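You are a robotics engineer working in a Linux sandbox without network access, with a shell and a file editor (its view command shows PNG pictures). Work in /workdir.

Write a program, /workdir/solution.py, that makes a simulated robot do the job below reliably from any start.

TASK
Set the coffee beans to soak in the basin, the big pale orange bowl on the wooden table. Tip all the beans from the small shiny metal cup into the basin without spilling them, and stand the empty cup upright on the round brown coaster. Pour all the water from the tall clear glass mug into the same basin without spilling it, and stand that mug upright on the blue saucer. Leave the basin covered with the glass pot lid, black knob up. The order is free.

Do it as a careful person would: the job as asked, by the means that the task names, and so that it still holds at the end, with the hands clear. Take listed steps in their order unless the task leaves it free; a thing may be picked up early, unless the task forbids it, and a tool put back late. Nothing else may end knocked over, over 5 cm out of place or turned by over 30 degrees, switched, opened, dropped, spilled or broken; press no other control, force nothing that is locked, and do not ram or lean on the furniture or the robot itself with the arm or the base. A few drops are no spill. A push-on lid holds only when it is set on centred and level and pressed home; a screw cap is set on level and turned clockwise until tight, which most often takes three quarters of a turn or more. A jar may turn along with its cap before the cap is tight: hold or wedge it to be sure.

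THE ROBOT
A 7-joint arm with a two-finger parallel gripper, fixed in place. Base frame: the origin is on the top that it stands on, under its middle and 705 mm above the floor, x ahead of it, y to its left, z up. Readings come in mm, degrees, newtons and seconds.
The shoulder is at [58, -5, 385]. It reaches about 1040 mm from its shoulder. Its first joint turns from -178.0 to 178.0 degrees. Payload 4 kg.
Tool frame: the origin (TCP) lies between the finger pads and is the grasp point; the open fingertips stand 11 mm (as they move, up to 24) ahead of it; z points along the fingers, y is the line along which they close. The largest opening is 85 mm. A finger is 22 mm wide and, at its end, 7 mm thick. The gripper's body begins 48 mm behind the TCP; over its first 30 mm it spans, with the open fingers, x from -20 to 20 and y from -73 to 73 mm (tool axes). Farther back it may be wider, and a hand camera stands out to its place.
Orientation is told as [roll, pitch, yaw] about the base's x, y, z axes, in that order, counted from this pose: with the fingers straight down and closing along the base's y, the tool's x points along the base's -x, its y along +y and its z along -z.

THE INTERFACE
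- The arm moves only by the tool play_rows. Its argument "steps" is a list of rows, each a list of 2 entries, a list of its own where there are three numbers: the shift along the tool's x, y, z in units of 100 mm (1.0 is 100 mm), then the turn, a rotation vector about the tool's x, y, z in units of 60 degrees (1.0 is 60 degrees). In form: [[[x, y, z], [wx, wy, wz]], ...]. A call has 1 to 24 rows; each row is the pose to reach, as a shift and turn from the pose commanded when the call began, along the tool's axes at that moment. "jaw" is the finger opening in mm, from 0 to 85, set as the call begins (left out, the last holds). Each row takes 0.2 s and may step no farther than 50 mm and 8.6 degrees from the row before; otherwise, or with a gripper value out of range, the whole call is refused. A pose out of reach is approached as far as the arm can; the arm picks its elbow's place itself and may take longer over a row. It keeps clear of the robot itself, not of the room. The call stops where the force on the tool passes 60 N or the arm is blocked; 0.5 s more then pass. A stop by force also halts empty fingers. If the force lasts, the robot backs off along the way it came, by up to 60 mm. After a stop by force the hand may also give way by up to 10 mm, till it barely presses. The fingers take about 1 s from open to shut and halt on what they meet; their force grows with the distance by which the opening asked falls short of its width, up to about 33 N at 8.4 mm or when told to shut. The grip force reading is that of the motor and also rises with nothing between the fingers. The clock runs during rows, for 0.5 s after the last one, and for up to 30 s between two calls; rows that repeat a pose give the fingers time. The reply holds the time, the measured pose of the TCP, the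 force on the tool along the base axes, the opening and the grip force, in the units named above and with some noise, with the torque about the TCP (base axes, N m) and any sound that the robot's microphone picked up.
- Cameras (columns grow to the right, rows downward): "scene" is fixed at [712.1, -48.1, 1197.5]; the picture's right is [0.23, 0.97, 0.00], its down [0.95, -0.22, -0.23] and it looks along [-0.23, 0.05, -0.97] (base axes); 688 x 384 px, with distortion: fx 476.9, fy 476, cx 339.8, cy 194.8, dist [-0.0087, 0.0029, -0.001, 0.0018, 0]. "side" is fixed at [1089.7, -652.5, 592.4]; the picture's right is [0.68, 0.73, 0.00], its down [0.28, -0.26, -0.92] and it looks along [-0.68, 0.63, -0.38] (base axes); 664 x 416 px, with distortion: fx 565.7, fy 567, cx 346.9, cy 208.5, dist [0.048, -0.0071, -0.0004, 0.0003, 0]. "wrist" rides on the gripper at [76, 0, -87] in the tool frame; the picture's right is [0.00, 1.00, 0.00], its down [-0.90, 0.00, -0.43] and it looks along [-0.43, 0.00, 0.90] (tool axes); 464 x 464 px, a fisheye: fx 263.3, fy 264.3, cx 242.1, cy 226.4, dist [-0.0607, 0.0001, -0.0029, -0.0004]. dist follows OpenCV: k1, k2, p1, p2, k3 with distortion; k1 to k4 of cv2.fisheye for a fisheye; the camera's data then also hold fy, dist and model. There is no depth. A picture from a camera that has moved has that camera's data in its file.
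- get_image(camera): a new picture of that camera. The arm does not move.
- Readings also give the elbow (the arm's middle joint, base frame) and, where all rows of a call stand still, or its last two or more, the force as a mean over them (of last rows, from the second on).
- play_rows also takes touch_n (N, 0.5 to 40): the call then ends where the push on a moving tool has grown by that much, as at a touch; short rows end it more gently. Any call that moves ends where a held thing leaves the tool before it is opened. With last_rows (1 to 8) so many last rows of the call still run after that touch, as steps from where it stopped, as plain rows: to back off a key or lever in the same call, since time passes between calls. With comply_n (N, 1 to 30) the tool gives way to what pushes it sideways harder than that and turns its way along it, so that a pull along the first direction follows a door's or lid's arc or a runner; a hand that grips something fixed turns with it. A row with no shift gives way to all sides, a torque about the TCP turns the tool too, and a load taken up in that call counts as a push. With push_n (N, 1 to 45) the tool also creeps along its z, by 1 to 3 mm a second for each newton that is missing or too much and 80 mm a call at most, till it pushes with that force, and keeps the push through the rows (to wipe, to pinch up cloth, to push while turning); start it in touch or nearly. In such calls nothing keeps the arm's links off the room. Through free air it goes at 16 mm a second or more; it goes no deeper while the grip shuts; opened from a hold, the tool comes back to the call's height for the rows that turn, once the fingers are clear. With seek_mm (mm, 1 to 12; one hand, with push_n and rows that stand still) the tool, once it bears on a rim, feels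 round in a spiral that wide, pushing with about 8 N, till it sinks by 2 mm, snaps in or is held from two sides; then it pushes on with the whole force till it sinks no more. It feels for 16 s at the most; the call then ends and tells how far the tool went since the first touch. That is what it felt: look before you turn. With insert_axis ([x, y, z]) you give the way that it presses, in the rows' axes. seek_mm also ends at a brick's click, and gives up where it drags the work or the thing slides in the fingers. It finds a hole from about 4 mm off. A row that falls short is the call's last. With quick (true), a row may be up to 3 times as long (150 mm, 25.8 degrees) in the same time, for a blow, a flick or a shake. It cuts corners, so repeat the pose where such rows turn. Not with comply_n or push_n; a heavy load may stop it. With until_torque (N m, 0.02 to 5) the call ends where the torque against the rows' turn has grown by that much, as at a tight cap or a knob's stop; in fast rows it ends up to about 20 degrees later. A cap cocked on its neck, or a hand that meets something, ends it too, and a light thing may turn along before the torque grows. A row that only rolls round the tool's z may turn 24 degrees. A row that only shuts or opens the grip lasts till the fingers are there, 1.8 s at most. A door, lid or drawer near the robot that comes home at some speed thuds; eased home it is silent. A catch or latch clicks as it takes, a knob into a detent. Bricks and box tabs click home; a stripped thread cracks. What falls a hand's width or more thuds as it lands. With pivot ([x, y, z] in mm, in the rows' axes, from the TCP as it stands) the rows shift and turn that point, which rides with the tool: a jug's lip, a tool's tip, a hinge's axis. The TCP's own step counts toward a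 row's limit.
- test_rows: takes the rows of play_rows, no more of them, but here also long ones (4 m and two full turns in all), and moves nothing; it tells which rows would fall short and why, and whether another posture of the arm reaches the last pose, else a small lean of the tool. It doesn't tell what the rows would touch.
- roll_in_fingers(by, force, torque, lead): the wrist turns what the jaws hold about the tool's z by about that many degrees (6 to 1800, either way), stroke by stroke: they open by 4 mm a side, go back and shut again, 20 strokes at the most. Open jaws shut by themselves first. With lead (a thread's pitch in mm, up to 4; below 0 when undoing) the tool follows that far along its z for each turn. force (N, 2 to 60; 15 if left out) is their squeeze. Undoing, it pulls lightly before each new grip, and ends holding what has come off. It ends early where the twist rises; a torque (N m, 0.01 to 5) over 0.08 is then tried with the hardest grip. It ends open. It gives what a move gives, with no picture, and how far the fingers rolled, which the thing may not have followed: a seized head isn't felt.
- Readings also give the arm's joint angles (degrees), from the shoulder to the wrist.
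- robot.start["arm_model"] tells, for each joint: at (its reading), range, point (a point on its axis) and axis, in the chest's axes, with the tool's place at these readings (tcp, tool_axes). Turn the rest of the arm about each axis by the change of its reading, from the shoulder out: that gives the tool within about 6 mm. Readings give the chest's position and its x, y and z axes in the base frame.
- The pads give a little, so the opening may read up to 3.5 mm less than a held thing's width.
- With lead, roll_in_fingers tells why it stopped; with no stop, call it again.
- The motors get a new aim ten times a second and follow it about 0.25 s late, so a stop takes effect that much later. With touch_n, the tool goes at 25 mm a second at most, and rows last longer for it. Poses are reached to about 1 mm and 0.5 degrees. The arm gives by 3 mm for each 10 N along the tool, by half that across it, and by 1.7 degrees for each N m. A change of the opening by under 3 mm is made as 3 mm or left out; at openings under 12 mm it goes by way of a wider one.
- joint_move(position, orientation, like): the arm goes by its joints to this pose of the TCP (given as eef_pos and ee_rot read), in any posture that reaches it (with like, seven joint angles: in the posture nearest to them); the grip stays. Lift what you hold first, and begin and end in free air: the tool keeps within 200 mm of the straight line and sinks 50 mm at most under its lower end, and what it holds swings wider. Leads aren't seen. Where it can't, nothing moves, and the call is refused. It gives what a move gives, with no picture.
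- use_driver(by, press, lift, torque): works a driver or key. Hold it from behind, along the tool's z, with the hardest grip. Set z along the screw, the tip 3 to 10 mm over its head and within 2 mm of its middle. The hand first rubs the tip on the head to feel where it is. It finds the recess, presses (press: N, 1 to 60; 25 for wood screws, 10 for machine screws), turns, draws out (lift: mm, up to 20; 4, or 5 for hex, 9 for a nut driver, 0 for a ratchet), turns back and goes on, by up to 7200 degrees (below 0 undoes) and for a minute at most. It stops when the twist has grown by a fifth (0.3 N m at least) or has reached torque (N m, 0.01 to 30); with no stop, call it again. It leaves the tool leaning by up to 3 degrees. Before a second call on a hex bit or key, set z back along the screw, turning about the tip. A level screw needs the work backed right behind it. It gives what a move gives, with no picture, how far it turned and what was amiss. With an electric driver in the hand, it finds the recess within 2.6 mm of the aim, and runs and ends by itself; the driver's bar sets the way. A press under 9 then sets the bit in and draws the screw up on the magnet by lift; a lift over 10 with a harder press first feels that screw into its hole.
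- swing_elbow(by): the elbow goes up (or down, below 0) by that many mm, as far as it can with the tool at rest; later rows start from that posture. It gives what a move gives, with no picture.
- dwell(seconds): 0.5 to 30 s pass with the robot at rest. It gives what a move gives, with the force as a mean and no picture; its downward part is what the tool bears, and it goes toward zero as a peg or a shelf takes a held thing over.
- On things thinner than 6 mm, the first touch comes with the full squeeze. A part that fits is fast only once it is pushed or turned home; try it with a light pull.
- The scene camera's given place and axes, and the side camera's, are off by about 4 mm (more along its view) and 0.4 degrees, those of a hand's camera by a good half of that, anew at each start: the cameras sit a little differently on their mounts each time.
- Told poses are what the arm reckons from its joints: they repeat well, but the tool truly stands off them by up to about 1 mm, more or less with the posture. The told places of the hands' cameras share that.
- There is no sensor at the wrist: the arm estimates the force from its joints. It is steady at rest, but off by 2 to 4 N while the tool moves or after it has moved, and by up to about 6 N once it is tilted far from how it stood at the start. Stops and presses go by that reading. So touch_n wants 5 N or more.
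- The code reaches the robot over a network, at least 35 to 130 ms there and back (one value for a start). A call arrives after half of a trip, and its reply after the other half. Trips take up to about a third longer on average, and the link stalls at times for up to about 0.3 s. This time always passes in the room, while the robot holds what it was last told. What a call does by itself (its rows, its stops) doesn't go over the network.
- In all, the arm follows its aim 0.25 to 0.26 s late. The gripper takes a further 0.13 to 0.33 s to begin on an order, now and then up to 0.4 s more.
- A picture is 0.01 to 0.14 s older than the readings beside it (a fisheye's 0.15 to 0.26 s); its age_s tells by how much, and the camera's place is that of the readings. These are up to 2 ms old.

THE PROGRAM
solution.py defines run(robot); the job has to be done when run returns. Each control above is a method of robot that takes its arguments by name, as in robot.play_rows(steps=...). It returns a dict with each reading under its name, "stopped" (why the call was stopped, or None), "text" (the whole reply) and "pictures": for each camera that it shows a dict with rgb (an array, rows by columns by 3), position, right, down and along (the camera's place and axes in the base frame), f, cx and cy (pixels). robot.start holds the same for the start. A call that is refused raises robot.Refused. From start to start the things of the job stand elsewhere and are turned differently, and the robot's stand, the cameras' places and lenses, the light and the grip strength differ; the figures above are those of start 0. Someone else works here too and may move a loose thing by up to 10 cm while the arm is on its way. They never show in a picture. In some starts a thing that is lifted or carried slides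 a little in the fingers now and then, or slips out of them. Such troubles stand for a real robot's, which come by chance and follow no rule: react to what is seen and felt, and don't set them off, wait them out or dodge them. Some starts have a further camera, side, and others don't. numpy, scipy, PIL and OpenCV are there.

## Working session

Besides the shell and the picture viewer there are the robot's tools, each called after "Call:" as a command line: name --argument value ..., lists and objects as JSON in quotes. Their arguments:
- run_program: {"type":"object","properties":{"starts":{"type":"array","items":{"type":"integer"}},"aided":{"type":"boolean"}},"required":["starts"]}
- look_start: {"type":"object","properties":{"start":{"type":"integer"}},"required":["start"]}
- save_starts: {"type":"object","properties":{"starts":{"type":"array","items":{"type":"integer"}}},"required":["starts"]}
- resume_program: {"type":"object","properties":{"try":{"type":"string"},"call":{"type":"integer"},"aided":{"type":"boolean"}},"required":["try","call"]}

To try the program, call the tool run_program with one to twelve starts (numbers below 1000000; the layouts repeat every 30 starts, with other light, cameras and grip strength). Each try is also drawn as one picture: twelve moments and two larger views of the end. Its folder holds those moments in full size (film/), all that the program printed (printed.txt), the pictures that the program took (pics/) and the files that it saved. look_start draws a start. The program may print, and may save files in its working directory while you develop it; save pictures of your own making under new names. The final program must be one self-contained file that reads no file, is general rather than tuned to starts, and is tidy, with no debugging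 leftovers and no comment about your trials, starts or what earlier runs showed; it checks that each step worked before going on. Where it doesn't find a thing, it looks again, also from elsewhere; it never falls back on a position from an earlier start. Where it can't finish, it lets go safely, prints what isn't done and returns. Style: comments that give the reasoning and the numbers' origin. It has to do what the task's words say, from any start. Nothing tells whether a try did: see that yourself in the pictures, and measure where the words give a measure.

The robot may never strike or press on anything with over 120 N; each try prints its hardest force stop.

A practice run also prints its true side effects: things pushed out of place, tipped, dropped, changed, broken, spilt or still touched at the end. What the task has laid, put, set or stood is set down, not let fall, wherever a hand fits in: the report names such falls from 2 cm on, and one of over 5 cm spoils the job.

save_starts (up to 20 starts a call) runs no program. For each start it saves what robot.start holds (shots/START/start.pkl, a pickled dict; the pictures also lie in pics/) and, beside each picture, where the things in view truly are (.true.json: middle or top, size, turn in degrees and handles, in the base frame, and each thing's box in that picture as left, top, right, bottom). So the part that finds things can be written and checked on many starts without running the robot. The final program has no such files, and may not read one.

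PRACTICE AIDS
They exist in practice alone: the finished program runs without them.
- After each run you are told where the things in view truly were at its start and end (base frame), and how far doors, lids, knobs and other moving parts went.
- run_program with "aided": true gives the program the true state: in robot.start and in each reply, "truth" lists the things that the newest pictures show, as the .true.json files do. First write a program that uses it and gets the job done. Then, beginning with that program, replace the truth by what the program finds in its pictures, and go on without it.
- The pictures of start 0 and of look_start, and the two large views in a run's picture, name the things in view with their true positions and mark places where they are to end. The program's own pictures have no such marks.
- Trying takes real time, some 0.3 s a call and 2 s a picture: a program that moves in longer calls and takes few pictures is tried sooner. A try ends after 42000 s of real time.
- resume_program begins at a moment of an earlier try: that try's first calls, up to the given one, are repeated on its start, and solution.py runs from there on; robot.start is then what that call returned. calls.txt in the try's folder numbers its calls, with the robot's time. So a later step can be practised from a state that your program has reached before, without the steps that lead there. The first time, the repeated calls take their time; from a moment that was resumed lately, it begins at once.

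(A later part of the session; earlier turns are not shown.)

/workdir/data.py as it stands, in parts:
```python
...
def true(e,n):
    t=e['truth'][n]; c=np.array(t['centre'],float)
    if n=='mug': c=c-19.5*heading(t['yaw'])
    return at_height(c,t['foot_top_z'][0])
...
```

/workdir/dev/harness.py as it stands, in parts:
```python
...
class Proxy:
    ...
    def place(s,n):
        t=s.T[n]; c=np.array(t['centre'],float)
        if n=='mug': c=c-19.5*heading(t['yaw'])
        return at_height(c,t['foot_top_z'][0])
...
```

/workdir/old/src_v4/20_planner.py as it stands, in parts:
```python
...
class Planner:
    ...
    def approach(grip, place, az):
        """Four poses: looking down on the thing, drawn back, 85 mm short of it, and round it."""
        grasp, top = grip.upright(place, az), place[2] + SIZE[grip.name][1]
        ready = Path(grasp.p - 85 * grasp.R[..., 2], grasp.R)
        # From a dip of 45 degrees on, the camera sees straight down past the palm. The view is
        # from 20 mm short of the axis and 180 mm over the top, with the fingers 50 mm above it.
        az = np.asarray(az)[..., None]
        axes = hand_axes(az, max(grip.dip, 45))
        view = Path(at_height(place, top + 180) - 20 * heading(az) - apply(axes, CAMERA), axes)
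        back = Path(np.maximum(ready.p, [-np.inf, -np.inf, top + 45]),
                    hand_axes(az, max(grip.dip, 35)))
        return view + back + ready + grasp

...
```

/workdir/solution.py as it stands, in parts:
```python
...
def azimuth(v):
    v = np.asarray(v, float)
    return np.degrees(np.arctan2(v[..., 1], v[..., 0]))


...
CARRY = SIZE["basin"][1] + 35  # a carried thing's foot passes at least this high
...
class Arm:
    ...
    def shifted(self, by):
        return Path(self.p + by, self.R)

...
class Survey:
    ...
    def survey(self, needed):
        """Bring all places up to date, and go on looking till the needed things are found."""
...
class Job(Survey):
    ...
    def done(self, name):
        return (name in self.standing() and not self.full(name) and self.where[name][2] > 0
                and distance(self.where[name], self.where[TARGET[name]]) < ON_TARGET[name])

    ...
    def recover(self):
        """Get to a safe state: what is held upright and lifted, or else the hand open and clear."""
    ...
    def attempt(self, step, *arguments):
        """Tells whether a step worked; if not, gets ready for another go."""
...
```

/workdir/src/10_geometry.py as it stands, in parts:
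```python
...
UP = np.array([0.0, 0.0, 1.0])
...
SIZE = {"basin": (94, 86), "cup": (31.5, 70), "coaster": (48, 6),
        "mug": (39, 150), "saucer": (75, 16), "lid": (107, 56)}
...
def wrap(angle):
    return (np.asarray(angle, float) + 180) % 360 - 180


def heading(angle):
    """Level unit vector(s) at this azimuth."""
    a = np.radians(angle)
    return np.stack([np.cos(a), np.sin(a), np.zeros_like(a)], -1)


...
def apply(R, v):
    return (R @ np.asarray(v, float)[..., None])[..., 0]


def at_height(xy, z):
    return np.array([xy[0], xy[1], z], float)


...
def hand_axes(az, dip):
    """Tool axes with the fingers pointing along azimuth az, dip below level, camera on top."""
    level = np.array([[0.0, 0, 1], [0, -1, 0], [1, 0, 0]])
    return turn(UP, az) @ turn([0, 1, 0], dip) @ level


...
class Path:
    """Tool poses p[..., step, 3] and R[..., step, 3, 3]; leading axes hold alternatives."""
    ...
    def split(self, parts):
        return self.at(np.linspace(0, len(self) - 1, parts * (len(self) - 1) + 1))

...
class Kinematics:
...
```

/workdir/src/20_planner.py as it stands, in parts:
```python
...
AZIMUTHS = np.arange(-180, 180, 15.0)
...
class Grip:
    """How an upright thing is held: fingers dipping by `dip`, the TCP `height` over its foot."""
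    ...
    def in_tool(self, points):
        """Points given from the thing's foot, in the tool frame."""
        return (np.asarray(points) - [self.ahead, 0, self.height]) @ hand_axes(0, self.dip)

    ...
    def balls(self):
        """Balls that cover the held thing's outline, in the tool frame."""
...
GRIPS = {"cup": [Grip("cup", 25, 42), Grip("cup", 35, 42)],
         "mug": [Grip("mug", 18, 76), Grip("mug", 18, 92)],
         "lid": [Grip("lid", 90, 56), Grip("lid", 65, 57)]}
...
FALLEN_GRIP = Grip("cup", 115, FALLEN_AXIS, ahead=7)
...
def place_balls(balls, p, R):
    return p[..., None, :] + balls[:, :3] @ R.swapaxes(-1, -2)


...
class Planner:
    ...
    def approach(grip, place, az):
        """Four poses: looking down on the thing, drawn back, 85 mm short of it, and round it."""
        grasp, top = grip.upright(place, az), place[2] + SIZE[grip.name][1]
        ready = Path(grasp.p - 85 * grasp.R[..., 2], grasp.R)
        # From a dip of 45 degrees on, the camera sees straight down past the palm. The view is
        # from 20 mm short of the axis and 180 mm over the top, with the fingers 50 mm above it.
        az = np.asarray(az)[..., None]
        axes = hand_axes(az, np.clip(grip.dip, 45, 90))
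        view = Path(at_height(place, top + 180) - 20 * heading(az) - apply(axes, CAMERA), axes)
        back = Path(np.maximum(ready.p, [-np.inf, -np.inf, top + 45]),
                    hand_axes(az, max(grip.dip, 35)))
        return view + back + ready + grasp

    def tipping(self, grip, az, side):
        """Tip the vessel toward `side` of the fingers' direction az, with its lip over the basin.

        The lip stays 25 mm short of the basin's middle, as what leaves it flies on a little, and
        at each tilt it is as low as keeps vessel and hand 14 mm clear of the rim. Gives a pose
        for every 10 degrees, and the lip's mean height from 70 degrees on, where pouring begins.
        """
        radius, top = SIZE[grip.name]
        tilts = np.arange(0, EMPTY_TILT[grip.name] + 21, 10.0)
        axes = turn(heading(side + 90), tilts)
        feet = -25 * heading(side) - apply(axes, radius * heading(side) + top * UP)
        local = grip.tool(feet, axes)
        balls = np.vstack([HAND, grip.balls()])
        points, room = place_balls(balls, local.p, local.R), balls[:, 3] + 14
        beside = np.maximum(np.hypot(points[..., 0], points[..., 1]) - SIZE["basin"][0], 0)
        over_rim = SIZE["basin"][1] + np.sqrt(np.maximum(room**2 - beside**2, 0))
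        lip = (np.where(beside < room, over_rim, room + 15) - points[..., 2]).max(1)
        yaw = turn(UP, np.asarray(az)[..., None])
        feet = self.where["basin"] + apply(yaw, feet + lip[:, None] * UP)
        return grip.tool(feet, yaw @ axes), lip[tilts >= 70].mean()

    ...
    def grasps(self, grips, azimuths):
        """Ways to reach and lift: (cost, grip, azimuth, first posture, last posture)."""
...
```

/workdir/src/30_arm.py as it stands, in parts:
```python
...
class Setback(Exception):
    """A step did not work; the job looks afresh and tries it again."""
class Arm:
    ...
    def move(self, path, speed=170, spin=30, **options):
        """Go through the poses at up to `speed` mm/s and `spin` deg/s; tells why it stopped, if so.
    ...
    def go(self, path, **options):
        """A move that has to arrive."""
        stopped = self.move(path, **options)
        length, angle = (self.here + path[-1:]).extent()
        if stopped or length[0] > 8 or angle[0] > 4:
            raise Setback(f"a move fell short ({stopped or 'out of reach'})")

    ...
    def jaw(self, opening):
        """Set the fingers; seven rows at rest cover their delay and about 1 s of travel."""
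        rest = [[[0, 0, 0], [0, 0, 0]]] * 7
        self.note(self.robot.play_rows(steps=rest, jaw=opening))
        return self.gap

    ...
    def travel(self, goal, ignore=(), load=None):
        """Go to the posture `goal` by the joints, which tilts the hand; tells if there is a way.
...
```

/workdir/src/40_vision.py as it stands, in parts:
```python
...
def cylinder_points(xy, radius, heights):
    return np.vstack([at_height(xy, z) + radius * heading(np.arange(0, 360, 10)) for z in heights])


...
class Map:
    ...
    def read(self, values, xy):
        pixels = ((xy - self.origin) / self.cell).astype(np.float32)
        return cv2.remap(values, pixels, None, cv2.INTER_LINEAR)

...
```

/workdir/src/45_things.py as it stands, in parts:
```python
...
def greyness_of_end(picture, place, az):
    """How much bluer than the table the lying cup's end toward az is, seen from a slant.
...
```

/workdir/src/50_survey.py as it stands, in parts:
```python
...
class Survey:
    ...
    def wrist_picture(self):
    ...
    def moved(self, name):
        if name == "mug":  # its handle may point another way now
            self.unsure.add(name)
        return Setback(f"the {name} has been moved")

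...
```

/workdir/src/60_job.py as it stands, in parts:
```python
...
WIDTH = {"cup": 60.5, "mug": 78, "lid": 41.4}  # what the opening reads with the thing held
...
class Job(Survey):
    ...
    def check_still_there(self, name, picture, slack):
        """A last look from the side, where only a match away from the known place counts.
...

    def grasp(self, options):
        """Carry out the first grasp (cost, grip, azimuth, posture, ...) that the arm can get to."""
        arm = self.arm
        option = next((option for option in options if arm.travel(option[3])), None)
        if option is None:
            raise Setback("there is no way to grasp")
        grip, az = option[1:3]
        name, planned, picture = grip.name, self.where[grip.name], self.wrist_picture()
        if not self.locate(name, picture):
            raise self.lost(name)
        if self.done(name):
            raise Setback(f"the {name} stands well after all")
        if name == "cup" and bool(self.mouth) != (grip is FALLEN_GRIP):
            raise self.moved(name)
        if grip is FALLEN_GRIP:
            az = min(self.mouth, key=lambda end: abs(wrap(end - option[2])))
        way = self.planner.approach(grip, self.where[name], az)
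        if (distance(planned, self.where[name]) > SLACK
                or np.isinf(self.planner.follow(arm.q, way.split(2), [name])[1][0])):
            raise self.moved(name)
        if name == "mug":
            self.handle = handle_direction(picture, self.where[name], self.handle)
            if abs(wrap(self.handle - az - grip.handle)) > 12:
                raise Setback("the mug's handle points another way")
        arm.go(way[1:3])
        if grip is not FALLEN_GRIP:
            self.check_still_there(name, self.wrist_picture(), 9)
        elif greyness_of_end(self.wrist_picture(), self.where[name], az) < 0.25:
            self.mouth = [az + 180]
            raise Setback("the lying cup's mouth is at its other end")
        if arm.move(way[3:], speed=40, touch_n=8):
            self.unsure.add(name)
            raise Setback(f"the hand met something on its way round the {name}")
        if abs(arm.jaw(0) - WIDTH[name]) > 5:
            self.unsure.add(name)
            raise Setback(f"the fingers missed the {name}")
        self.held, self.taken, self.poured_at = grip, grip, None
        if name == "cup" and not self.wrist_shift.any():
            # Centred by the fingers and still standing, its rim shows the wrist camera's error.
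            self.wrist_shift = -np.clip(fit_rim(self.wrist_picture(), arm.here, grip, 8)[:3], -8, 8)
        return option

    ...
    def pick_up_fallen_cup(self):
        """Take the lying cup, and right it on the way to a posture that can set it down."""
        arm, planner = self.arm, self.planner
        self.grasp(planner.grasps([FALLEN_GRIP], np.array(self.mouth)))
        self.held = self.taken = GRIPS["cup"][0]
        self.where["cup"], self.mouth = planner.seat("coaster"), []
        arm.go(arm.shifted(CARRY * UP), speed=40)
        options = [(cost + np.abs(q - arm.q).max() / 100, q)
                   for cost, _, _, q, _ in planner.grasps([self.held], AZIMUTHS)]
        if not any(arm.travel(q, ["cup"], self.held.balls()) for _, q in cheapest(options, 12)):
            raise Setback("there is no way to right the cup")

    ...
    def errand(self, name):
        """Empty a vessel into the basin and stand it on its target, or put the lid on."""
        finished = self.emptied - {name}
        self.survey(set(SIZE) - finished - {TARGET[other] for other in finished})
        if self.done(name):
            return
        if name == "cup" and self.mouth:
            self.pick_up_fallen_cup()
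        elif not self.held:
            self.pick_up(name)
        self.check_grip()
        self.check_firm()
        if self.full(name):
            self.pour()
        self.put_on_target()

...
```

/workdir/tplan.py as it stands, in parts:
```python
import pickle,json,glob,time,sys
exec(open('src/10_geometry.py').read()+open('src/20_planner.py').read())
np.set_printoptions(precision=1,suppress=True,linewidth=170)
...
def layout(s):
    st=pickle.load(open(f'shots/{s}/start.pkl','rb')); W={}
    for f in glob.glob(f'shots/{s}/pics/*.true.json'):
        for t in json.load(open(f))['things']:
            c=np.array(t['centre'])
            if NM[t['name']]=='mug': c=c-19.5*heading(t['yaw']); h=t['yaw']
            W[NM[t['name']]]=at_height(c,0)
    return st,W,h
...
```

View /workdir/v/t.png

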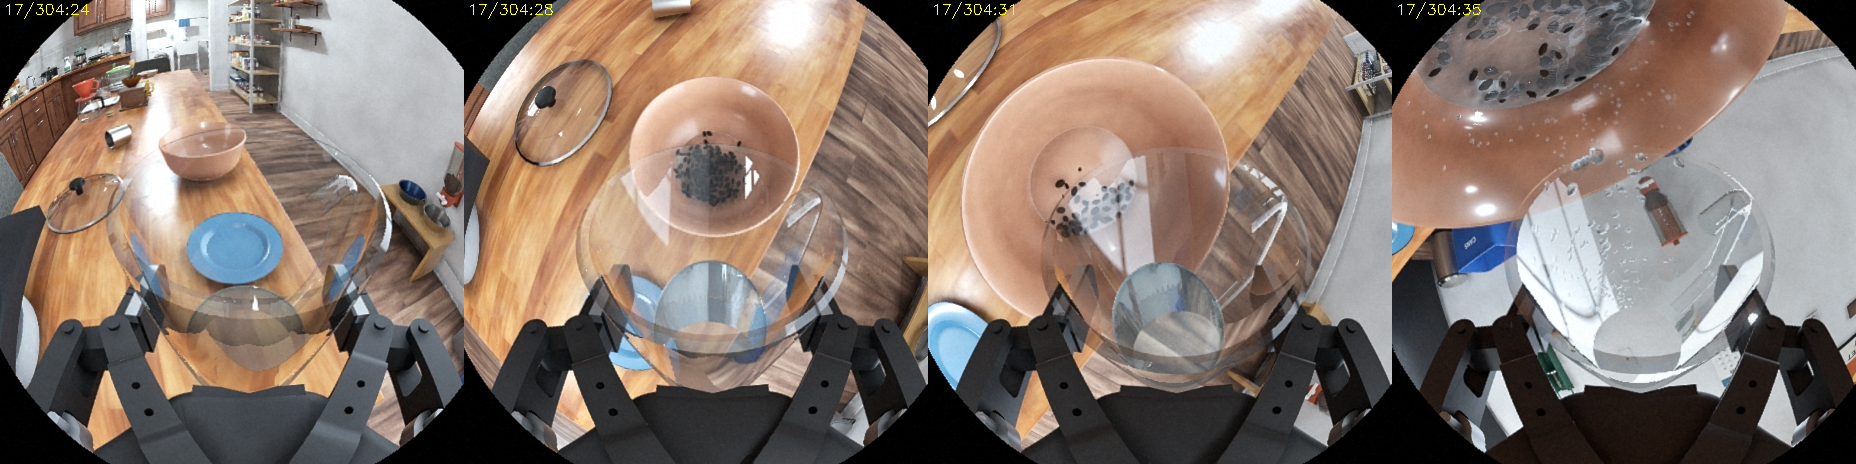

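```bash
cd /workdir && python3 - <<'E'
def sub(f,a,b):
    s=open(f).read(); assert s.count(a)==1,(f,a,s.count(a)); open(f,'w').write(s.replace(a,b))
P,A,S,J='src/20_planner.py','src/30_arm.py','src/50_survey.py','src/60_job.py'
sub(P,"axes = hand_axes(az, np.clip(grip.dip, 45, 90))","axes = hand_axes(az, max(grip.dip, 45))")
sub(P,'''        back = Path(np.maximum(ready.p''','''        if grip is FALLEN_GRIP:  # leaning back so far, the camera cannot look straight down
            view = Path(grasp.p - 150 * grasp.R[..., 2], grasp.R)
        back = Path(np.maximum(ready.p''')
sub(J,'''        if name == "cup" and bool(self.mouth) != (grip is FALLEN_GRIP):
            raise self.moved(name)
        if grip is FALLEN_GRIP:
            az = min(self.mouth, key=lambda end: abs(wrap(end - option[2])))
''','''        if name == "cup" and self.mouth:
            raise Setback("the cup lies on its side")
''')
sub(J,'''    def grasp(self, options):
        """Carry out the first grasp (cost, grip, azimuth, posture, ...) that the arm can get to."""
        arm = self.arm
        option = next((option for option in options if arm.travel(option[3])), None)
        if option is None:
            raise Setback("there is no way to grasp")
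        grip, az = option[1:3]
''','''    def reach(self, options):
        """Go to the first grasp (cost, grip, azimuth, posture, ...) that the arm can get to."""
        for option in options:
            if self.arm.travel(option[3]):
                return option
        raise Setback("there is no way to grasp")

    def close_on(self, name, pose):
        """Feel the last of the way round a thing, and shut the fingers on it."""
        if self.arm.move(pose, speed=40, touch_n=8):
            self.unsure.add(name)
            raise Setback(f"the hand met something on its way round the {name}")
        if abs(self.arm.jaw(0) - WIDTH[name]) > 5:
            self.unsure.add(name)
            raise Setback(f"the fingers missed the {name}")

    def grasp(self, options):
        """Reach for a standing thing, measure it from there and take it; gives the option used."""
        arm, option = self.arm, self.reach(options)
        grip, az = option[1:3]
''')
sub(J,'''        if grip is not FALLEN_GRIP:
            self.check_still_there(name, self.wrist_picture(), 9)
        elif greyness_of_end(self.wrist_picture(), self.where[name], az) < 0.25:
            self.mouth = [az + 180]
            raise Setback("the lying cup's mouth is at its other end")
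        if arm.move(way[3:], speed=40, touch_n=8):
            self.unsure.add(name)
            raise Setback(f"the hand met something on its way round the {name}")
        if abs(arm.jaw(0) - WIDTH[name]) > 5:
            self.unsure.add(name)
            raise Setback(f"the fingers missed the {name}")
''','''        self.check_still_there(name, self.wrist_picture(), 9)
        self.close_on(name, way[3:])
''')
sub(J,'''        self.grasp(planner.grasps([FALLEN_GRIP], np.array(self.mouth)))
''','''        az = self.reach(planner.grasps([FALLEN_GRIP], np.array(self.mouth)))[2]
        way = planner.approach(FALLEN_GRIP, self.where["cup"], az)
        arm.go(way[2:3])
        if greyness_of_end(self.wrist_picture(), self.where["cup"], az) < 0.25:
            self.mouth = [az + 180]
            self.unsure.add("cup")
            raise Setback("the lying cup's mouth is not at this end")
        self.close_on("cup", way[3:])
''')
E
cat > t21.py <<'E'
from data import *
import tplan
kin=Kinematics(tplan.layout(4)[0]); P=Planner(kin,{'basin':np.zeros(3)})
def gap(model,true,side,back=False):
    tips=P.tipping(model,0.,side)[0]; w=tips.split(10)
    z=np.linspace(0,150,31); r=33+6*z/150
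    pts=np.vstack([cylinder_points((0,0),a,[b]) for a,b in zip(r,z)])
    q=w.p[:,None]+true.in_tool(pts)@w.R.swapaxes(-1,-2)
    d=np.hypot(np.hypot(q[...,0],q[...,1])-94,q[...,2]-86).min(1)
    return '%.1f at %d deg, at>=60: %.1f'%(d.min(),d.argmin(),d[60:].min())
model=Grip('mug',18,98,-50,5)
for side in (-60,-30,0,30):
    print(side,'as modelled',gap(model,model,side),'| swivel 3',gap(model,Grip('mug',21,99,-50,0),side),'| swivel 6',gap(model,Grip('mug',24,99,-50,0),side),'| lip',P.tipping(model,0.,side)[1].round())
E
OMP_NUM_THREADS=1 python3 t21.py
```

```text
-60 as modelled 14.7 at 26 deg, at>=60: 54.7 | swivel 3 12.1 at 27 deg, at>=60: 51.3 | swivel 6 11.7 at 28 deg, at>=60: 50.3 | lip 141.0
-30 as modelled 14.7 at 26 deg, at>=60: 51.9 | swivel 3 10.7 at 29 deg, at>=60: 45.9 | swivel 6 9.1 at 32 deg, at>=60: 44.0 | lip 137.0
0 as modelled 14.7 at 26 deg, at>=60: 25.8 | swivel 3 8.6 at 32 deg, at>=60: 19.3 | swivel 6 4.1 at 33 deg, at>=60: 17.1 | lip 116.0
30 as modelled 14.7 at 26 deg, at>=60: 16.3 | swivel 3 9.3 at 32 deg, at>=60: 10.6 | swivel 6 5.5 at 32 deg, at>=60: 8.7 | lip 108.0
```

```bash
cd /workdir && python3 - <<'E'
def sub(f,a,b):
    s=open(f).read(); assert s.count(a)==1,(f,a,s.count(a)); open(f,'w').write(s.replace(a,b))
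P='src/20_planner.py'
sub(P,'''        The lip stays 25 mm short of the basin's middle, as what leaves it flies on a little, and
        at each tilt it is as low as keeps vessel and hand 14 mm clear of the rim. Gives a pose
        for every 10 degrees, and the lip's mean height from 70 degrees on, where pouring begins.
''','''        The lip stays 25 mm short of the basin's middle, as what leaves it flies on a little. From
        70 degrees on, where pouring begins, it is as low as keeps vessel and hand 14 mm clear of
        the rim. Before that they keep 35 mm, as the foot then passes the rim, and a swivel in the
        pads shifts it most. Gives a pose for every 10 degrees, and the lip's height while pouring.
''')
sub(P,'''        points, room = place_balls(balls, local.p, local.R), balls[:, 3] + 14
''','''        points = place_balls(balls, local.p, local.R)
        room = balls[:, 3] + np.interp(tilts, (50, 70), (35, 14))[:, None]
''')
E
OMP_NUM_THREADS=1 python3 t21.py; awk 'length>100' src/*.py
cat > t22.py <<'E'
from data import *
import tplan
kin=Kinematics(tplan.layout(4)[0])
for r in (300,400,500,600,700,800,850):
    P=Planner(kin,{'cup':at_height(kin.shoulder,0)+r*heading(20.)})
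    ok={int(o[2]) for o in P.grasps([FALLEN_GRIP],AZIMUTHS+20)}
    print(r,''.join('#' if int(a+20) in ok else '.' for a in AZIMUTHS))
P=Planner(kin,{'basin':np.zeros(3)})
for g,side in ((GRIPS['mug'][0],0),(GRIPS['mug'][1],30),(GRIPS['mug'][0],90),(GRIPS['cup'][0],0),(GRIPS['cup'][1],60)):
    t=P.tipping(g,0.,side)[0]; lip=t.p+apply(t.R,g.in_tool(SIZE[g.name][0]*heading(side)+SIZE[g.name][1]*UP)); print(g.name,side,lip[:,2].round())
E
OMP_NUM_THREADS=1 python3 t22.py; nproc; uptime
```

```text
-60 as modelled 36.1 at 25 deg, at>=60: 54.7 | swivel 3 33.7 at 27 deg, at>=60: 51.3 | swivel 6 33.3 at 28 deg, at>=60: 50.3 | lip 141.0
-30 as modelled 36.1 at 25 deg, at>=60: 51.9 | swivel 3 31.8 at 33 deg, at>=60: 45.9 | swivel 6 29.7 at 35 deg, at>=60: 44.0 | lip 137.0
0 as modelled 25.8 at 70 deg, at>=60: 25.8 | swivel 3 19.3 at 70 deg, at>=60: 19.3 | swivel 6 17.6 at 70 deg, at>=60: 17.6 | lip 116.0
30 as modelled 18.9 at 70 deg, at>=60: 18.9 | swivel 3 13.3 at 70 deg, at>=60: 13.3 | swivel 6 12.1 at 70 deg, at>=60: 12.1 | lip 108.0
300 ....#################...
400 ..#####################.
500 ########################
600 #########.......########
700 #######...........######
800 ####.................###
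850 ##.....................#
mug 0 [273. 269. 262. 249. 225. 190. 152. 128. 114. 102. 101. 100.  99.]
mug 30 [273. 269. 262. 249. 225. 190. 152. 128. 114. 102. 101. 100.  99.]
mug 90 [273. 269. 262. 249. 225. 194. 176. 158. 149. 139. 128. 119. 119.]
cup 0 [193. 191. 187. 181. 173. 165. 145. 124. 113. 102. 101. 100.  99. 114.]
cup 60 [193. 191. 187. 181. 173. 165. 150. 135. 131. 126. 121. 119. 129. 147.]
2
 05:42:44 up 17:15,  0 users,  load average: 0.19, 0.07, 0.02
```

```bash
cd /workdir && cat > dev/lay.py <<'E'

_ge=greyness_of_end
def greyness_of_end(*a):
    g=_ge(*a); print('  greyness %.2f az %.0f'%(g,a[2]), 'place err',(a[1]-PROXY.place('cup'))[:2] if 'cup' in PROXY.T else ''); return g
_errand=Job.errand
def lay(job,home,az):
    arm,P=job.arm,job.planner
    job.grasp(P.grasps(GRIPS['cup'][:1],AZIMUTHS)); arm.go(arm.shifted(CARRY*UP),speed=60)
    job.where['cup']=home
    for d in (0,30,-30,60,-60,90,-90):
        opts=P.grasps([FALLEN_GRIP],np.array([az+d]))
        if any(arm.travel(o[3],['cup'],job.held.balls()) for o in opts): break
    way=P.approach(FALLEN_GRIP,home,az+d); print('LAY mouth at',wrap(az+d),home)
    arm.go(way[2:3]); arm.move(way[3:],speed=30,touch_n=6); arm.jaw(85); job.held=None; arm.go(way[2:3]); job.recover()
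    job.where['cup']=home+[40,-30,0]; job.unsure.add('cup')
def errand(job,name):
    if name!='cup' or getattr(job,'tested',0): return _errand(job,name)
    job.survey(set(SIZE)); home=getattr(job,'home',job.where['cup'].copy()); job.home=home
    _errand(job,name); job.tested=1
    out=azimuth(home-job.base)
    for k,rel in enumerate((100,-150,-40)):
        lay(job,home,out+rel)
        if k==1: job.unsure.discard('cup'); job.missing.add('cup')
        ok=any(job.attempt(job.errand,'cup') for _ in range(6))
        print('RESULT',ok,job.done('cup'),PROXY.T.get('cup'))
        if not ok: break
Job.errand=errand
E
cat src/*.py dev/harness.py dev/lay.py > solution.py; python3 -m py_compile solution.py
```

```text
(no output)
```

Call:
run_program --starts '[4,24,27]' --aided true

```text
start 4: the program ran to its end; ended at 258 s after 109 calls; force stops 0; side effects: none; picture: runs/018_start4/film.png
truly, at the start (base frame, mm): cup of coffee beans middle [269.0, 522.0, 35.0], turned -172.0 degrees; popcorn bowl middle [446.0, 376.0, 43.0], turned -176.0 degrees; cork coaster middle [187.0, 770.0, 3.0], turned -174.0 degrees; glass mug middle [424.0, -79.0, 75.0], turned 25.0 degrees; saucer middle [454.0, 125.0, 8.0], turned -40.0 degrees; glass pot lid middle [150.0, 350.0, 28.0], turned -90.0 degrees
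truly, at the end (base frame, mm): cup of coffee beans middle [187.0, 774.0, 41.0], turned -168.0 degrees; popcorn bowl middle [446.0, 376.0, 43.0], turned -176.0 degrees; cork coaster middle [187.0, 770.0, 3.0], turned -174.0 degrees; glass mug middle [468.0, 142.0, 80.0], turned 39.0 degrees; saucer middle [454.0, 125.0, 8.0], turned -40.0 degrees; glass pot lid middle [445.0, 374.0, 114.0], turned -89.0 degrees
truly, parts that move: coffee mill drawer slides from 0 (shut) to 75 (open) mm: 0 at the start, 0 to 0 on the way, 0 at the end; coffee mill crank turns from 0 (shut) to 360 (open) degrees: 0 at the start, 0 to 0 on the way, 0 at the end
l [ 18.4 -14.4 -22.5] tilt 0 / 9 stopped in row 15: the force on the tool changed by as much as was asked; the commanded po 
    [81] 206.1 play_ let_go [453.5 127.2 105. ] F[0.2 0.6 0.1] gap 85.3 0.0  
    [82] 208.2 play_ put_on_target [453.5  50.8 144.2] F[-0.7  1.6 -0.9] gap 85.3 0.1  
  search saucer locate put_on_target score 0.87 off [-0.7  1.3] err [-1.4  3.2]
    [84] 210.6 play_ put_on_target [452.8 116.1 223.3] F[ 0.1 -0.7 -1.7] gap 85.3 0.1  
  search mug locate put_on_target score 0.87 off [-2.   0.4] err [-1.5 -2.4]
  GRASP [(0.8, 'lid', 65, 57, None, -60), (0.8, 'lid', 65, 57, None, -45)]
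    [87] 219.4 joint travel [665.7 474.7 440.1] F[0.4 0.4 0.3] gap 85.3 0.0  
    [88] 223.4 joint joint_leg [533.  486.1 259.7] F[ 1.4  0.6 -1.4] gap 85.3 0.0  
    [89] 227.5 joint joint_leg [124.5 396.6 125. ] F[ 1.2  1.5 -0.5] gap 85.3 0.0  
  search lid locate grasp score 0.89 off [-2.7 -2.9] err [-1.8 -1.1]
    [91] 229.0 play_ grasp [131.1 380.5 133.9] F[-0.4  1.2 -1.5] gap 85.3 0.0  
  search lid check_still_there grasp score 0.91 off [-0.2 -0.2] err [-1.7 -1.5]
    [93] 233.4 play_ close_on [148.1 348.4  56.8] F[-0.4  3.3  0.4] gap 85.3 0.0  
    [94] 236.1 play_ close_on [147.8 348.3  57.1] F[0.3 2.6 0.8] gap 41.8 19.9  
  shifts [-0.4  2.   2.1] [-6.6  4.1  0. ]
    [95] 240.3 play_ pick_up [149.1 348.5 178. ] F[ 0.1  1.8 -5.3] gap 41.8 19.0 rel [  0.3  -0.4 -29. ] tilt 0 / 0  
    [98] 243.3 play_ carry_over [443.2 379.  176.9] F[-0.2  1.7 -4.6] gap 41.8 19.2 rel [ -0.1   0.  -28.9] tilt 0 / 0  
  search basin locate confirm score 0.69 off [ 0.5 -4.9] err [-1.8 -1.2]
    [100] 244.7 play_ come_down [444.6 374.6 173. ] F[ 1.1  2.3 -4.2] gap 41.8 19.5 rel [ -0.7  -0.4 -29. ] tilt 0 / 0  
    [102] 248.8 play_ touch_down [445.4 374.2 143.2] F[ 0.1  1.5 -2.1] gap 41.8 19.6 rel [ -0.1  -0.4 -29.2] tilt 0 / 0 stopped in row 16: the force on the tool changed by as much as was asked; the commanded po 
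    [103] 251.9 play_ let_go [445.  374.5 143.2] F[0.3 1.5 0. ] gap 85.3 0.1  
    [104] 254.2 play_ put_on_target [427.2 405.6 220.5] F[ 1.4  1.5 -0.6] gap 85.3 0.1  
    [105] 255.4 play_ put_on_target [418.6 419.8 210.7] F[1.9 0.9 0.3] gap 85.3 0.1  
  search lid locate put_on_target score 0.88 off [-2.7 -0.7] err [-2.9 -0.2]
    [107] 258.0 joint <genexpr> [452.2 182.7 319.5] F[ 1.5  2.8 -0.1] gap 85.3 0.0  
  search mug locate inspect score 0.75 off [-5.5 -0.7] err [-5.9  0.2]
  handle 36.0 expected 40.0 err -3
END sim 258.0 calls 109 real 917 cpu 45

start 24: the program ran to its end; ended at 253 s after 108 calls; force stops 0; side effects: none; picture: runs/018_start24/film.png
truly, at the start (base frame, mm): cup of coffee beans middle [541.0, 50.0, 35.0], turned -5.0 degrees; popcorn bowl middle [438.0, -259.0, 43.0], turned -68.0 degrees; cork coaster middle [306.0, 97.0, 3.0], turned 98.0 degrees; glass mug middle [338.0, -727.0, 75.0], turned -147.0 degrees; saucer middle [137.0, -540.0, 8.0], turned -93.0 degrees; glass pot lid middle [150.0, -300.0, 28.0], turned -90.0 degrees
truly, at the end (base frame, mm): cup of coffee beans middle [305.0, 96.0, 41.0], turned 73.0 degrees; popcorn bowl middle [438.0, -259.0, 43.0], turned -68.0 degrees; cork coaster middle [306.0, 97.0, 3.0], turned 98.0 degrees; glass mug middle [119.0, -543.0, 80.0], turned -179.0 degrees; saucer middle [137.0, -540.0, 8.0], turned -93.0 degrees; glass pot lid middle [437.0, -258.0, 114.0], turned -90.0 degrees
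truly, parts that move: coffee mill drawer slides from 0 (shut) to 75 (open) mm: 0 at the start, 0 to 0 on the way, 0 at the end
.3  0.  -4. ] gap 77.0 39.5 rel [16.7 -9.9 -4.8] tilt 0 / 0 stopped in row 17: the force on the tool changed by as much as was asked; the commanded po 
    [81] 207.1 play_ let_go [ 137.4 -541.3   84.8] F[ 0.8  0.2 -1.3] gap 85.3 0.0  
    [82] 209.3 play_ put_on_target [ 207.1 -500.4  111.7] F[-0.6  0.4 -0.9] gap 85.3 0.1  
  search saucer locate put_on_target score 0.88 off [-1.9 -2.4] err [ 1.  -1.8]
    [84] 211.8 play_ put_on_target [ 150.5 -533.9  218.6] F[ 0.3  0.7 -0.8] gap 85.3 0.1  
  search mug locate put_on_target score 0.91 off [ 4.2 -3.2] err [5.6 0. ]
  GRASP [(0.5, 'lid', 65, 57, None, 90), (0.5, 'lid', 65, 57, None, 90)]
    [87] 218.1 joint reach [ 210.5 -522.4  384.9] F[-1.9 -1.1 -1.4] gap 85.3 0.1  
    [88] 222.7 joint reach [ 148.2 -350.   124.9] F[ 1.  -0.6  1.1] gap 85.3 0.0  
  search lid locate grasp score 0.89 off [ 0.2 -4.4] err [-0.8 -2.3]
    [90] 224.1 play_ grasp [ 151.2 -337.1  134.1] F[ 2.2 -1.5  1.1] gap 85.3 0.1  
  search lid check_still_there grasp score 0.89 off [-1.4  0.9] err [-1.2 -0.7]
    [92] 228.3 play_ close_on [ 149.9 -301.7   56.9] F[ 1.1 -0.6  1.1] gap 85.3 0.1  
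    [93] 231.3 play_ close_on [ 150.  -301.7   57.2] F[ 1.7 -1.   1. ] gap 41.8 42.8  
  shifts [-3.4 -3.4  2.8] [-7.9  9.9  0. ]
    [94] 235.5 play_ pick_up [ 150.4 -301.8  177.8] F[ 1.3 -0.2 -2.6] gap 41.8 42.9 rel [  1.9   0.4 -28.8] tilt 1 / 0  
    [97] 238.4 play_ carry_over [ 437.6 -259.6  177.6] F[ 0.8 -1.2 -2.2] gap 41.8 42.9 rel [  1.5  -0.4 -29.6] tilt 0 / 0  
  search basin locate confirm score 0.76 off [-2.   0.2] err [-1.9 -1.3]
    [99] 239.8 play_ come_down [ 437.3 -258.3  173.2] F[ 1.   0.3 -2.3] gap 41.8 42.8 rel [  1.4   0.3 -29.2] tilt 0 / 0  
    [101] 243.7 play_ touch_down [ 436.8 -259.7  143.2] F[ 0.9 -0.4 -1.9] gap 41.8 42.4 rel [  1.7  -0.2 -29.2] tilt 0 / nan stopped in row 16: the force on the tool changed by as much as was asked; the commanded po 
    [102] 246.7 play_ let_go [ 437.2 -259.8  143.3] F[1.1 0.  0.8] gap 85.3 0.0  
    [103] 249.0 play_ put_on_target [ 436.6 -296.1  220. ] F[ 0.9 -1.7  1.5] gap 85.3 0.1  
    [104] 250.1 play_ put_on_target [ 437.6 -311.6  211.2] F[ 2.2 -0.6  0.1] gap 85.3 0.1  
  search lid locate put_on_target score 0.91 off [-1.  -2.7] err [-1.1 -3.8]
    [106] 253.1 joint <genexpr> [  62.6 -588.1  336.8] F[-0.1  0.2  0.4] gap 85.3 0.0  
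  search mug locate inspect score 0.83 off [-2.3 -1.6] err [-1.2 -3. ]
  handle -180.0 expected -190.0 err -1
END sim 253.1 calls 108 real 2520 cpu 44

start 27: the program ran to its end; ended at 297 s after 118 calls; force stops 0; side effects: none; picture: runs/018_start27/film.png
truly, at the start (base frame, mm): cup of coffee beans middle [400.0, 206.0, 35.0], turned 23.0 degrees; popcorn bowl middle [474.0, -210.0, 43.0], turned -77.0 degrees; cork coaster middle [228.0, 81.0, 3.0], turned 55.0 degrees; glass mug middle [529.0, -504.0, 75.0], turned -82.0 degrees; saucer middle [317.0, -586.0, 8.0], turned -139.0 degrees; glass pot lid middle [27.0, -309.0, 28.0], turned 92.0 degrees
truly, at the end (base frame, mm): cup of coffee beans middle [232.0, 78.0, 41.0], turned 114.0 degrees; popcorn bowl middle [474.0, -210.0, 43.0], turned -77.0 degrees; cork coaster middle [228.0, 81.0, 3.0], turned 55.0 degrees; glass mug middle [323.0, -609.0, 80.0], turned -90.0 degrees; saucer middle [317.0, -586.0, 8.0], turned -139.0 degrees; glass pot lid middle [473.0, -210.0, 114.0], turned 92.0 degrees
truly, parts that move: coffee mill drawer slides from 0 (shut) to 75 (open) mm: 0 at the start, 0 to 0 on the way, 0 at the end
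7 play_ let_go [ 322.2 -588.6   96.8] F[-1.9  1.9 -1.7] gap 85.2 0.1  
    [90] 242.8 play_ put_on_target [ 362.7 -518.2  123.2] F[-0.8  1.5 -3.2] gap 85.2 0.1  
  search saucer locate put_on_target score 0.88 off [-3.2  0.3] err [ 2.8 -1.1]
    [92] 245.4 play_ put_on_target [ 328.5 -578.3  220.2] F[-1.1  2.2 -2. ] gap 85.2 0.0  
  search mug locate put_on_target score 0.93 off [1.9 0.7] err [1.8 2.7]
  GRASP [(1.0, 'lid', 65, 57, None, 90), (1.0, 'lid', 65, 57, None, 90)]
    [95] 251.1 joint travel [ 229.2 -687.5  553.4] F[ 0.6  2.2 -2.4] gap 85.2 0.1  
    [96] 255.2 joint travel [ 272.2 -588.   695.4] F[ 2.2  2.8 -1. ] gap 85.2 0.0  
    [97] 259.4 joint travel [ 337.5 -553.9  357. ] F[2.7 1.4 0.6] gap 85.2 0.0  
    [98] 263.6 joint travel [  30.7 -358.5  124.5] F[ 1.8  2.  -0.6] gap 85.2 0.0  
  search lid locate grasp score 0.90 off [-5.3 -2.6] err [-1.  -0.5]
    [100] 264.9 play_ grasp [  26.8 -346.2  134.5] F[ 2.3  0.2 -1.1] gap 85.2 0.0  
  search lid check_still_there grasp score 0.90 off [-0.8 -0.4] err [-1.5 -0.8]
    [102] 269.3 play_ close_on [  26.1 -309.3   57.2] F[ 1.4 -0.3 -0.5] gap 85.2 0.1  
    [103] 272.4 play_ close_on [  26.5 -309.3   57.2] F[ 0.3 -0.4  0. ] gap 41.6 26.7  
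  shifts [-0.  -0.6  0.8] [-1.6  3.6  0. ]
    [104] 276.6 play_ pick_up [  26.2 -308.9  178.2] F[ 2.4  1.3 -4.7] gap 41.6 27.2 rel [  0.1   0.3 -29.2] tilt 0 / 0  
    [107] 280.9 play_ carry_over [ 478.3 -212.2  174.8] F[ 4.7 -1.5 -3.2] gap 41.6 26.4 rel [  0.    0.2 -29.8] tilt 0 / 0  
  search basin locate confirm score 0.72 off [-6.4  1.4] err [-2.1 -0.3]
    [109] 282.4 play_ come_down [ 472.5 -210.1  172.5] F[ 4.1 -1.5 -1.8] gap 41.6 26.3 rel [  0.2   0.4 -29.5] tilt 0 / 0  
    [111] 286.4 play_ touch_down [ 472.9 -209.9  143.6] F[ 2.4  1.1 -2.3] gap 41.6 26.3 rel [  0.   -0.1 -29.6] tilt 0 / 0 stopped in row 17: the force on the tool changed by as much as was asked; the commanded po 
    [112] 289.2 play_ let_go [ 472.4 -210.   143.7] F[ 3.7 -0.2  0.2] gap 85.2 0.0  
    [113] 291.4 play_ put_on_target [ 472.9 -246.1  220.2] F[1.  0.3 0.3] gap 85.2 0.0  
    [114] 292.6 play_ put_on_target [ 472.3 -261.7  211.8] F[ 3.1 -1.1  0.3] gap 85.2 0.0  
  search lid locate put_on_target score 0.90 off [-1.1 -1.4] err [-1.6 -1. ]
    [116] 296.5 joint <genexpr> [ 272.9 -590.2  319. ] F[ 2.   1.2 -1.1] gap 85.2 0.0  
  search mug locate inspect score 0.85 off [-1.4  6.2] err [0.9 5.9]
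  handle -92.0 expected -90.0 err -2
END sim 296.5 calls 118 real 1193 cpu 44
```

```bash
cd /workdir; for s in 4 24 27; do echo == $s; grep -v "^    \[" runs/018_start$s/printed.txt | grep -n "LAY\|RESULT\|Setback\|grey\|fallen\|Not done\|GRASP" | cut -c1-200; grep "TRUTH" runs/018_start$s/printed.txt | cut -c1-170; done; sed -n 40,75p runs/018_start24/printed.txt | cut -c1-200
```

```text
== 4
12:  GRASP [(4.1, 'cup', 35, 42, None, 90), (4.2, 'cup', 35, 42, None, 15)]
27:  search cup locate_fallen_cup locate score 0.36 off [10.1  9.8] err [10.5  8.7]
28:  GRASP [(1.4, 'cup', 25, 42, None, 75, array([ 69.1,  77.1, -24.1,  86.6, -12.5, -49.9,  29.6])), (1.7, 'cup', 25, 42, None, 75, array([ 60.5,  83.1, -40.2,  86.2, -11.9, -53. ,  47. ]))]
30:  search cup locate_fallen_cup locate score 0.33 off [-14.   -8.8] err [-13.   -7.3]
31:Setback: the cup stands well after all.
32:  GRASP [(4.1, 'mug', 18, 92, -50.0, 78), (4.2, 'mug', 18, 92, -40.0, 68)]
48:  GRASP [(0.8, 'lid', 65, 57, None, -60), (0.8, 'lid', 65, 57, None, -45)]
== 24
9:  GRASP [(2.2, 'cup', 35, 42, None, 75), (2.3, 'cup', 35, 42, None, 90)]
26:  search cup locate_fallen_cup locate score 0.41 off [5.1 8.9] err [6.6 7.5]
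27:  GRASP [(0.8, 'cup', 25, 42, None, 120, array([-23.4,  71. ,  -2.9, 105.9, 144.4, -65.9,  -4.5])), (0.8, 'cup', 25, 42, None, 105, array([-31.8,  71.2,  -3.2, 114.8, 134.5, -58.6,   2.3]))]
29:  search cup locate_fallen_cup locate score 0.41 off [3.1 9.4] err [4.5 7. ]
30:Setback: the cup stands well after all.
31:  GRASP [(5.4, 'mug', 18, 76, -40.0, -108), (5.6, 'mug', 18, 92, -40.0, -108)]
47:  GRASP [(0.5, 'lid', 65, 57, None, 90), (0.5, 'lid', 65, 57, None, 90)]
    [36] TRUTH cup moved during play_rows [304.0, 96.0, 42.0] -> [305.0, 96.0, 41.0] yaw 72.0 73.0 tilt 0
    [58] TRUTH mug moved during play_rows [338.0, -727.0, 75.0] -> [340.0, -730.0, 75.0] yaw -147.0 -145.0 tilt 0
== 27
11:  GRASP [(3.2, 'cup', 35, 42, None, 105), (4.2, 'cup', 35, 42, None, -60)]
26:  search cup locate_fallen_cup locate score 0.36 off [15.8 -6.2] err [15. -6.]
27:  GRASP [(0.9, 'cup', 25, 42, None, 135, array([-19.4,  70.9,  -1.6, 109.9, 154.4, -63.6,  -1.2])), (0.9, 'cup', 25, 42, None, 135, array([  5.7,  76.5,  32.3, 110.8, 131.9, -84.1,  26.4]))]
29:  search cup locate_fallen_cup locate score 0.35 off [ 9.8 -1.9] err [12.8 -3.7]
30:Setback: the cup stands well after all.
31:  GRASP [(4.7, 'mug', 18, 92, 30.0, -112), (5.2, 'mug', 18, 76, 30.0, -112)]
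47:  GRASP [(1.0, 'lid', 65, 57, None, 90), (1.0, 'lid', 65, 57, None, 90)]
  search coaster locate confirm score 0.84 off [-1.5 -0.5] err [ 0.4 -2.5]
    [32] 85.0 play_ confirm [307.6  94.6 161.9] F[ 2.1  1.5 -0.5] gap 60.5 40.3 rel [ 3.   0.1 -5.9] tilt 2 / 1  
    [33] 87.0 play_ come_down [305.8  94.9  77.7] F[ 2.7  0.  -0.7] gap 60.5 40.4 rel [ 3.5 -0.4 -5.7] tilt 3 / 0  
  fit [ 1.1 -1.4 -2.   4.4] dip 35 height 42 ahead 0
    [35] 91.5 play_ touch_down [307.1  94.4  47.5] F[2.1 0.  0.6] gap 60.5 40.1 rel [ 3.5  0.2 -5.5] tilt 3 / 0 stopped in row 16: the force on the tool changed by as much as was asked; the commanded 
    [36] TRUTH cup moved during play_rows [304.0, 96.0, 42.0] -> [305.0, 96.0, 41.0] yaw 72.0 73.0 tilt 0
    [36] 93.9 play_ let_go [307.1  94.4  47.5] F[1.8 0.4 0. ] gap 85.0 0.0  
    [37] 96.1 play_ put_on_target [367.5  59.7  97.1] F[2.3 1.4 0.2] gap 85.0 0.2  
  search coaster locate put_on_target score 0.92 off [-0.  -0.3] err [ 0.5 -2.7]
    [39] 98.0 play_ put_on_target [317.3  87.9 139.7] F[ 2.1 -0.8  1.3] gap 85.0 0.0  
  search cup locate put_on_target score 0.94 off [-0.5 -0.5] err [ 1.1 -1.9]
  search cup locate_fallen_cup locate score 0.41 off [5.1 8.9] err [6.6 7.5]
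  GRASP [(0.8, 'cup', 25, 42, None, 120, array([-23.4,  71. ,  -2.9, 105.9, 144.4, -65.9,  -4.5])), (0.8, 'cup', 25, 42, None, 105, array([-31.8,  71.2,  -3.2, 114.8, 134.5, -58.6,   2.3]))]
    [41] 100.5 joint reach [317.9  88.2 379.9] F[2.2 0.2 0. ] gap 85.0 0.1  
    [42] 103.2 joint travel [518.9 -60.8 347.3] F[-0.1  0.2  0.7] gap 85.0 0.1  
    [43] 105.9 joint travel [635.3 -76.7 555.1] F[-1.  -1.3 -0.2] gap 85.0 0.1  
    [44] 108.5 joint travel [624.2  16.6 300.7] F[ 0.8 -1.1  0.4] gap 85.0 0.1  
    [45] 111.2 joint travel [312.4  83.  140.6] F[ 2.5 -0.3  0.9] gap 85.0 0.2  
  search cup locate grasp score 0.93 off [-0.8 -0.7] err [ 0.6 -3.1]
  search cup locate_fallen_cup locate score 0.41 off [3.1 9.4] err [4.5 7. ]
Setback: the cup stands well after all.
    [47] 113.5 play_ recover [337.4  40.  190.5] F[ 2.6 -0.6  0.6] gap 85.0 0.0  
    [48] 115.1 play_ rise [337.3  40.6 259.9] F[ 2.  -0.2  0.1] gap 85.0 0.0  
  GRASP [(5.4, 'mug', 18, 76, -40.0, -108), (5.6, 'mug', 18, 92, -40.0, -108)]
    [51] 123.5 joint travel [ 607.9 -112.2  326.4] F[ 0.7 -0.8  0.4] gap 85.0 0.0  
    [52] 125.9 joint travel [ 680.7 -372.1  554.7] F[-1.1 -1.1 -1. ] gap 85.0 0.0  
    [53] 129.7 joint reach [ 356.1 -707.3  214.8] F[-2.3 -0.2 -1.9] gap 85.0 0.0  
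  search mug locate grasp score 0.84 off [5.8 2.5] err [ 4.2 -0.2]
  handle -148.0 expected -148.0 err -1
    [55] 132.1 play_ grasp [ 383.2 -640.4  102.4] F[-2.  -1.1 -1.5] gap 85.0 0.0  
  search mug check_still_there grasp score 0.70 off [-6.2 -4.9] err [-2.8 -5.8]
    [57] 136.4 play_ close_on [ 357.3 -717.1   75.7] F[-1.6  0.2 -1.7] gap 85.0 0.0  
    [58] TRUTH mug moved during play_rows [338.0, -727.0, 75.0] -> [340.0, -730.0, 75.0] yaw -147.0 -145.0 tilt 0
    [58] 139.0 play_ close_on [ 355.7 -717.7   76.2] F[-5.1  0.6 -1.8] gap 78.1 43.1  
  shifts [-3.4 -3.4  2.8] [-7.9  9.9  0. ]
    [59] 143.1 play_ pick_up [ 358.8 -716.5  196. ] F[-1.7  0.2 -7.7] gap 78.1 43.1 rel [ 16.5 -10.2  -1. ] tilt 1 / 0  
```

```bash
cd /workdir && cat > dev/lay.py <<'E'

_ge=greyness_of_end
def greyness_of_end(*a):
    g=_ge(*a); print('  greyness %.2f az %.0f'%(g,a[2]), 'place err',(a[1]-PROXY.place('cup'))[:2] if 'cup' in PROXY.T else ''); return g
def lay(job,home,az):
    arm,P=job.arm,job.planner
    job.done=lambda n: False
    job.grasp(P.grasps(GRIPS['cup'][:1],AZIMUTHS)); del job.done
    arm.go(arm.shifted(CARRY*UP),speed=60)
    job.where['cup']=home
    for d in (0,30,-30,60,-60,90,-90):
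        opts=P.grasps([FALLEN_GRIP],np.array([az+d]))
        if any(arm.travel(o[3],['cup'],job.held.balls()) for o in opts): break
    way=P.approach(FALLEN_GRIP,home,az+d); print('LAY mouth at',wrap(az+d),home)
    arm.go(way[2:3]); arm.move(way[3:],speed=30,touch_n=6); arm.jaw(85); job.held=None; arm.go(way[2:3]); job.recover()
    job.where['cup']=home+[40,-30,0]; job.unsure.add('cup')
def _run(robot):
    job=Job(robot); job.survey(set(SIZE)); home=job.where['cup'].copy()
    any(job.attempt(job.errand,'cup') for _ in range(6))
    out=azimuth(home-job.base)
    for k,rel in enumerate((100,-150,-40)):
        if not job.attempt(lay,job,home,out+rel): print('FIXTURE FAILED')
        if k==1: job.unsure.discard('cup'); job.missing.add('cup')
        ok=any(job.attempt(job.errand,'cup') for _ in range(6))
        print('RESULT',ok,job.done('cup'),PROXY.T.get('cup'))
        if not ok: break
E
cat src/*.py dev/harness.py dev/lay.py > solution.py; python3 -m py_compile solution.py
OMP_NUM_THREADS=1 python3 - <<'E'
print(open('/workdir/solution.py').read().count('def _run'))
E
```

```text
1
```

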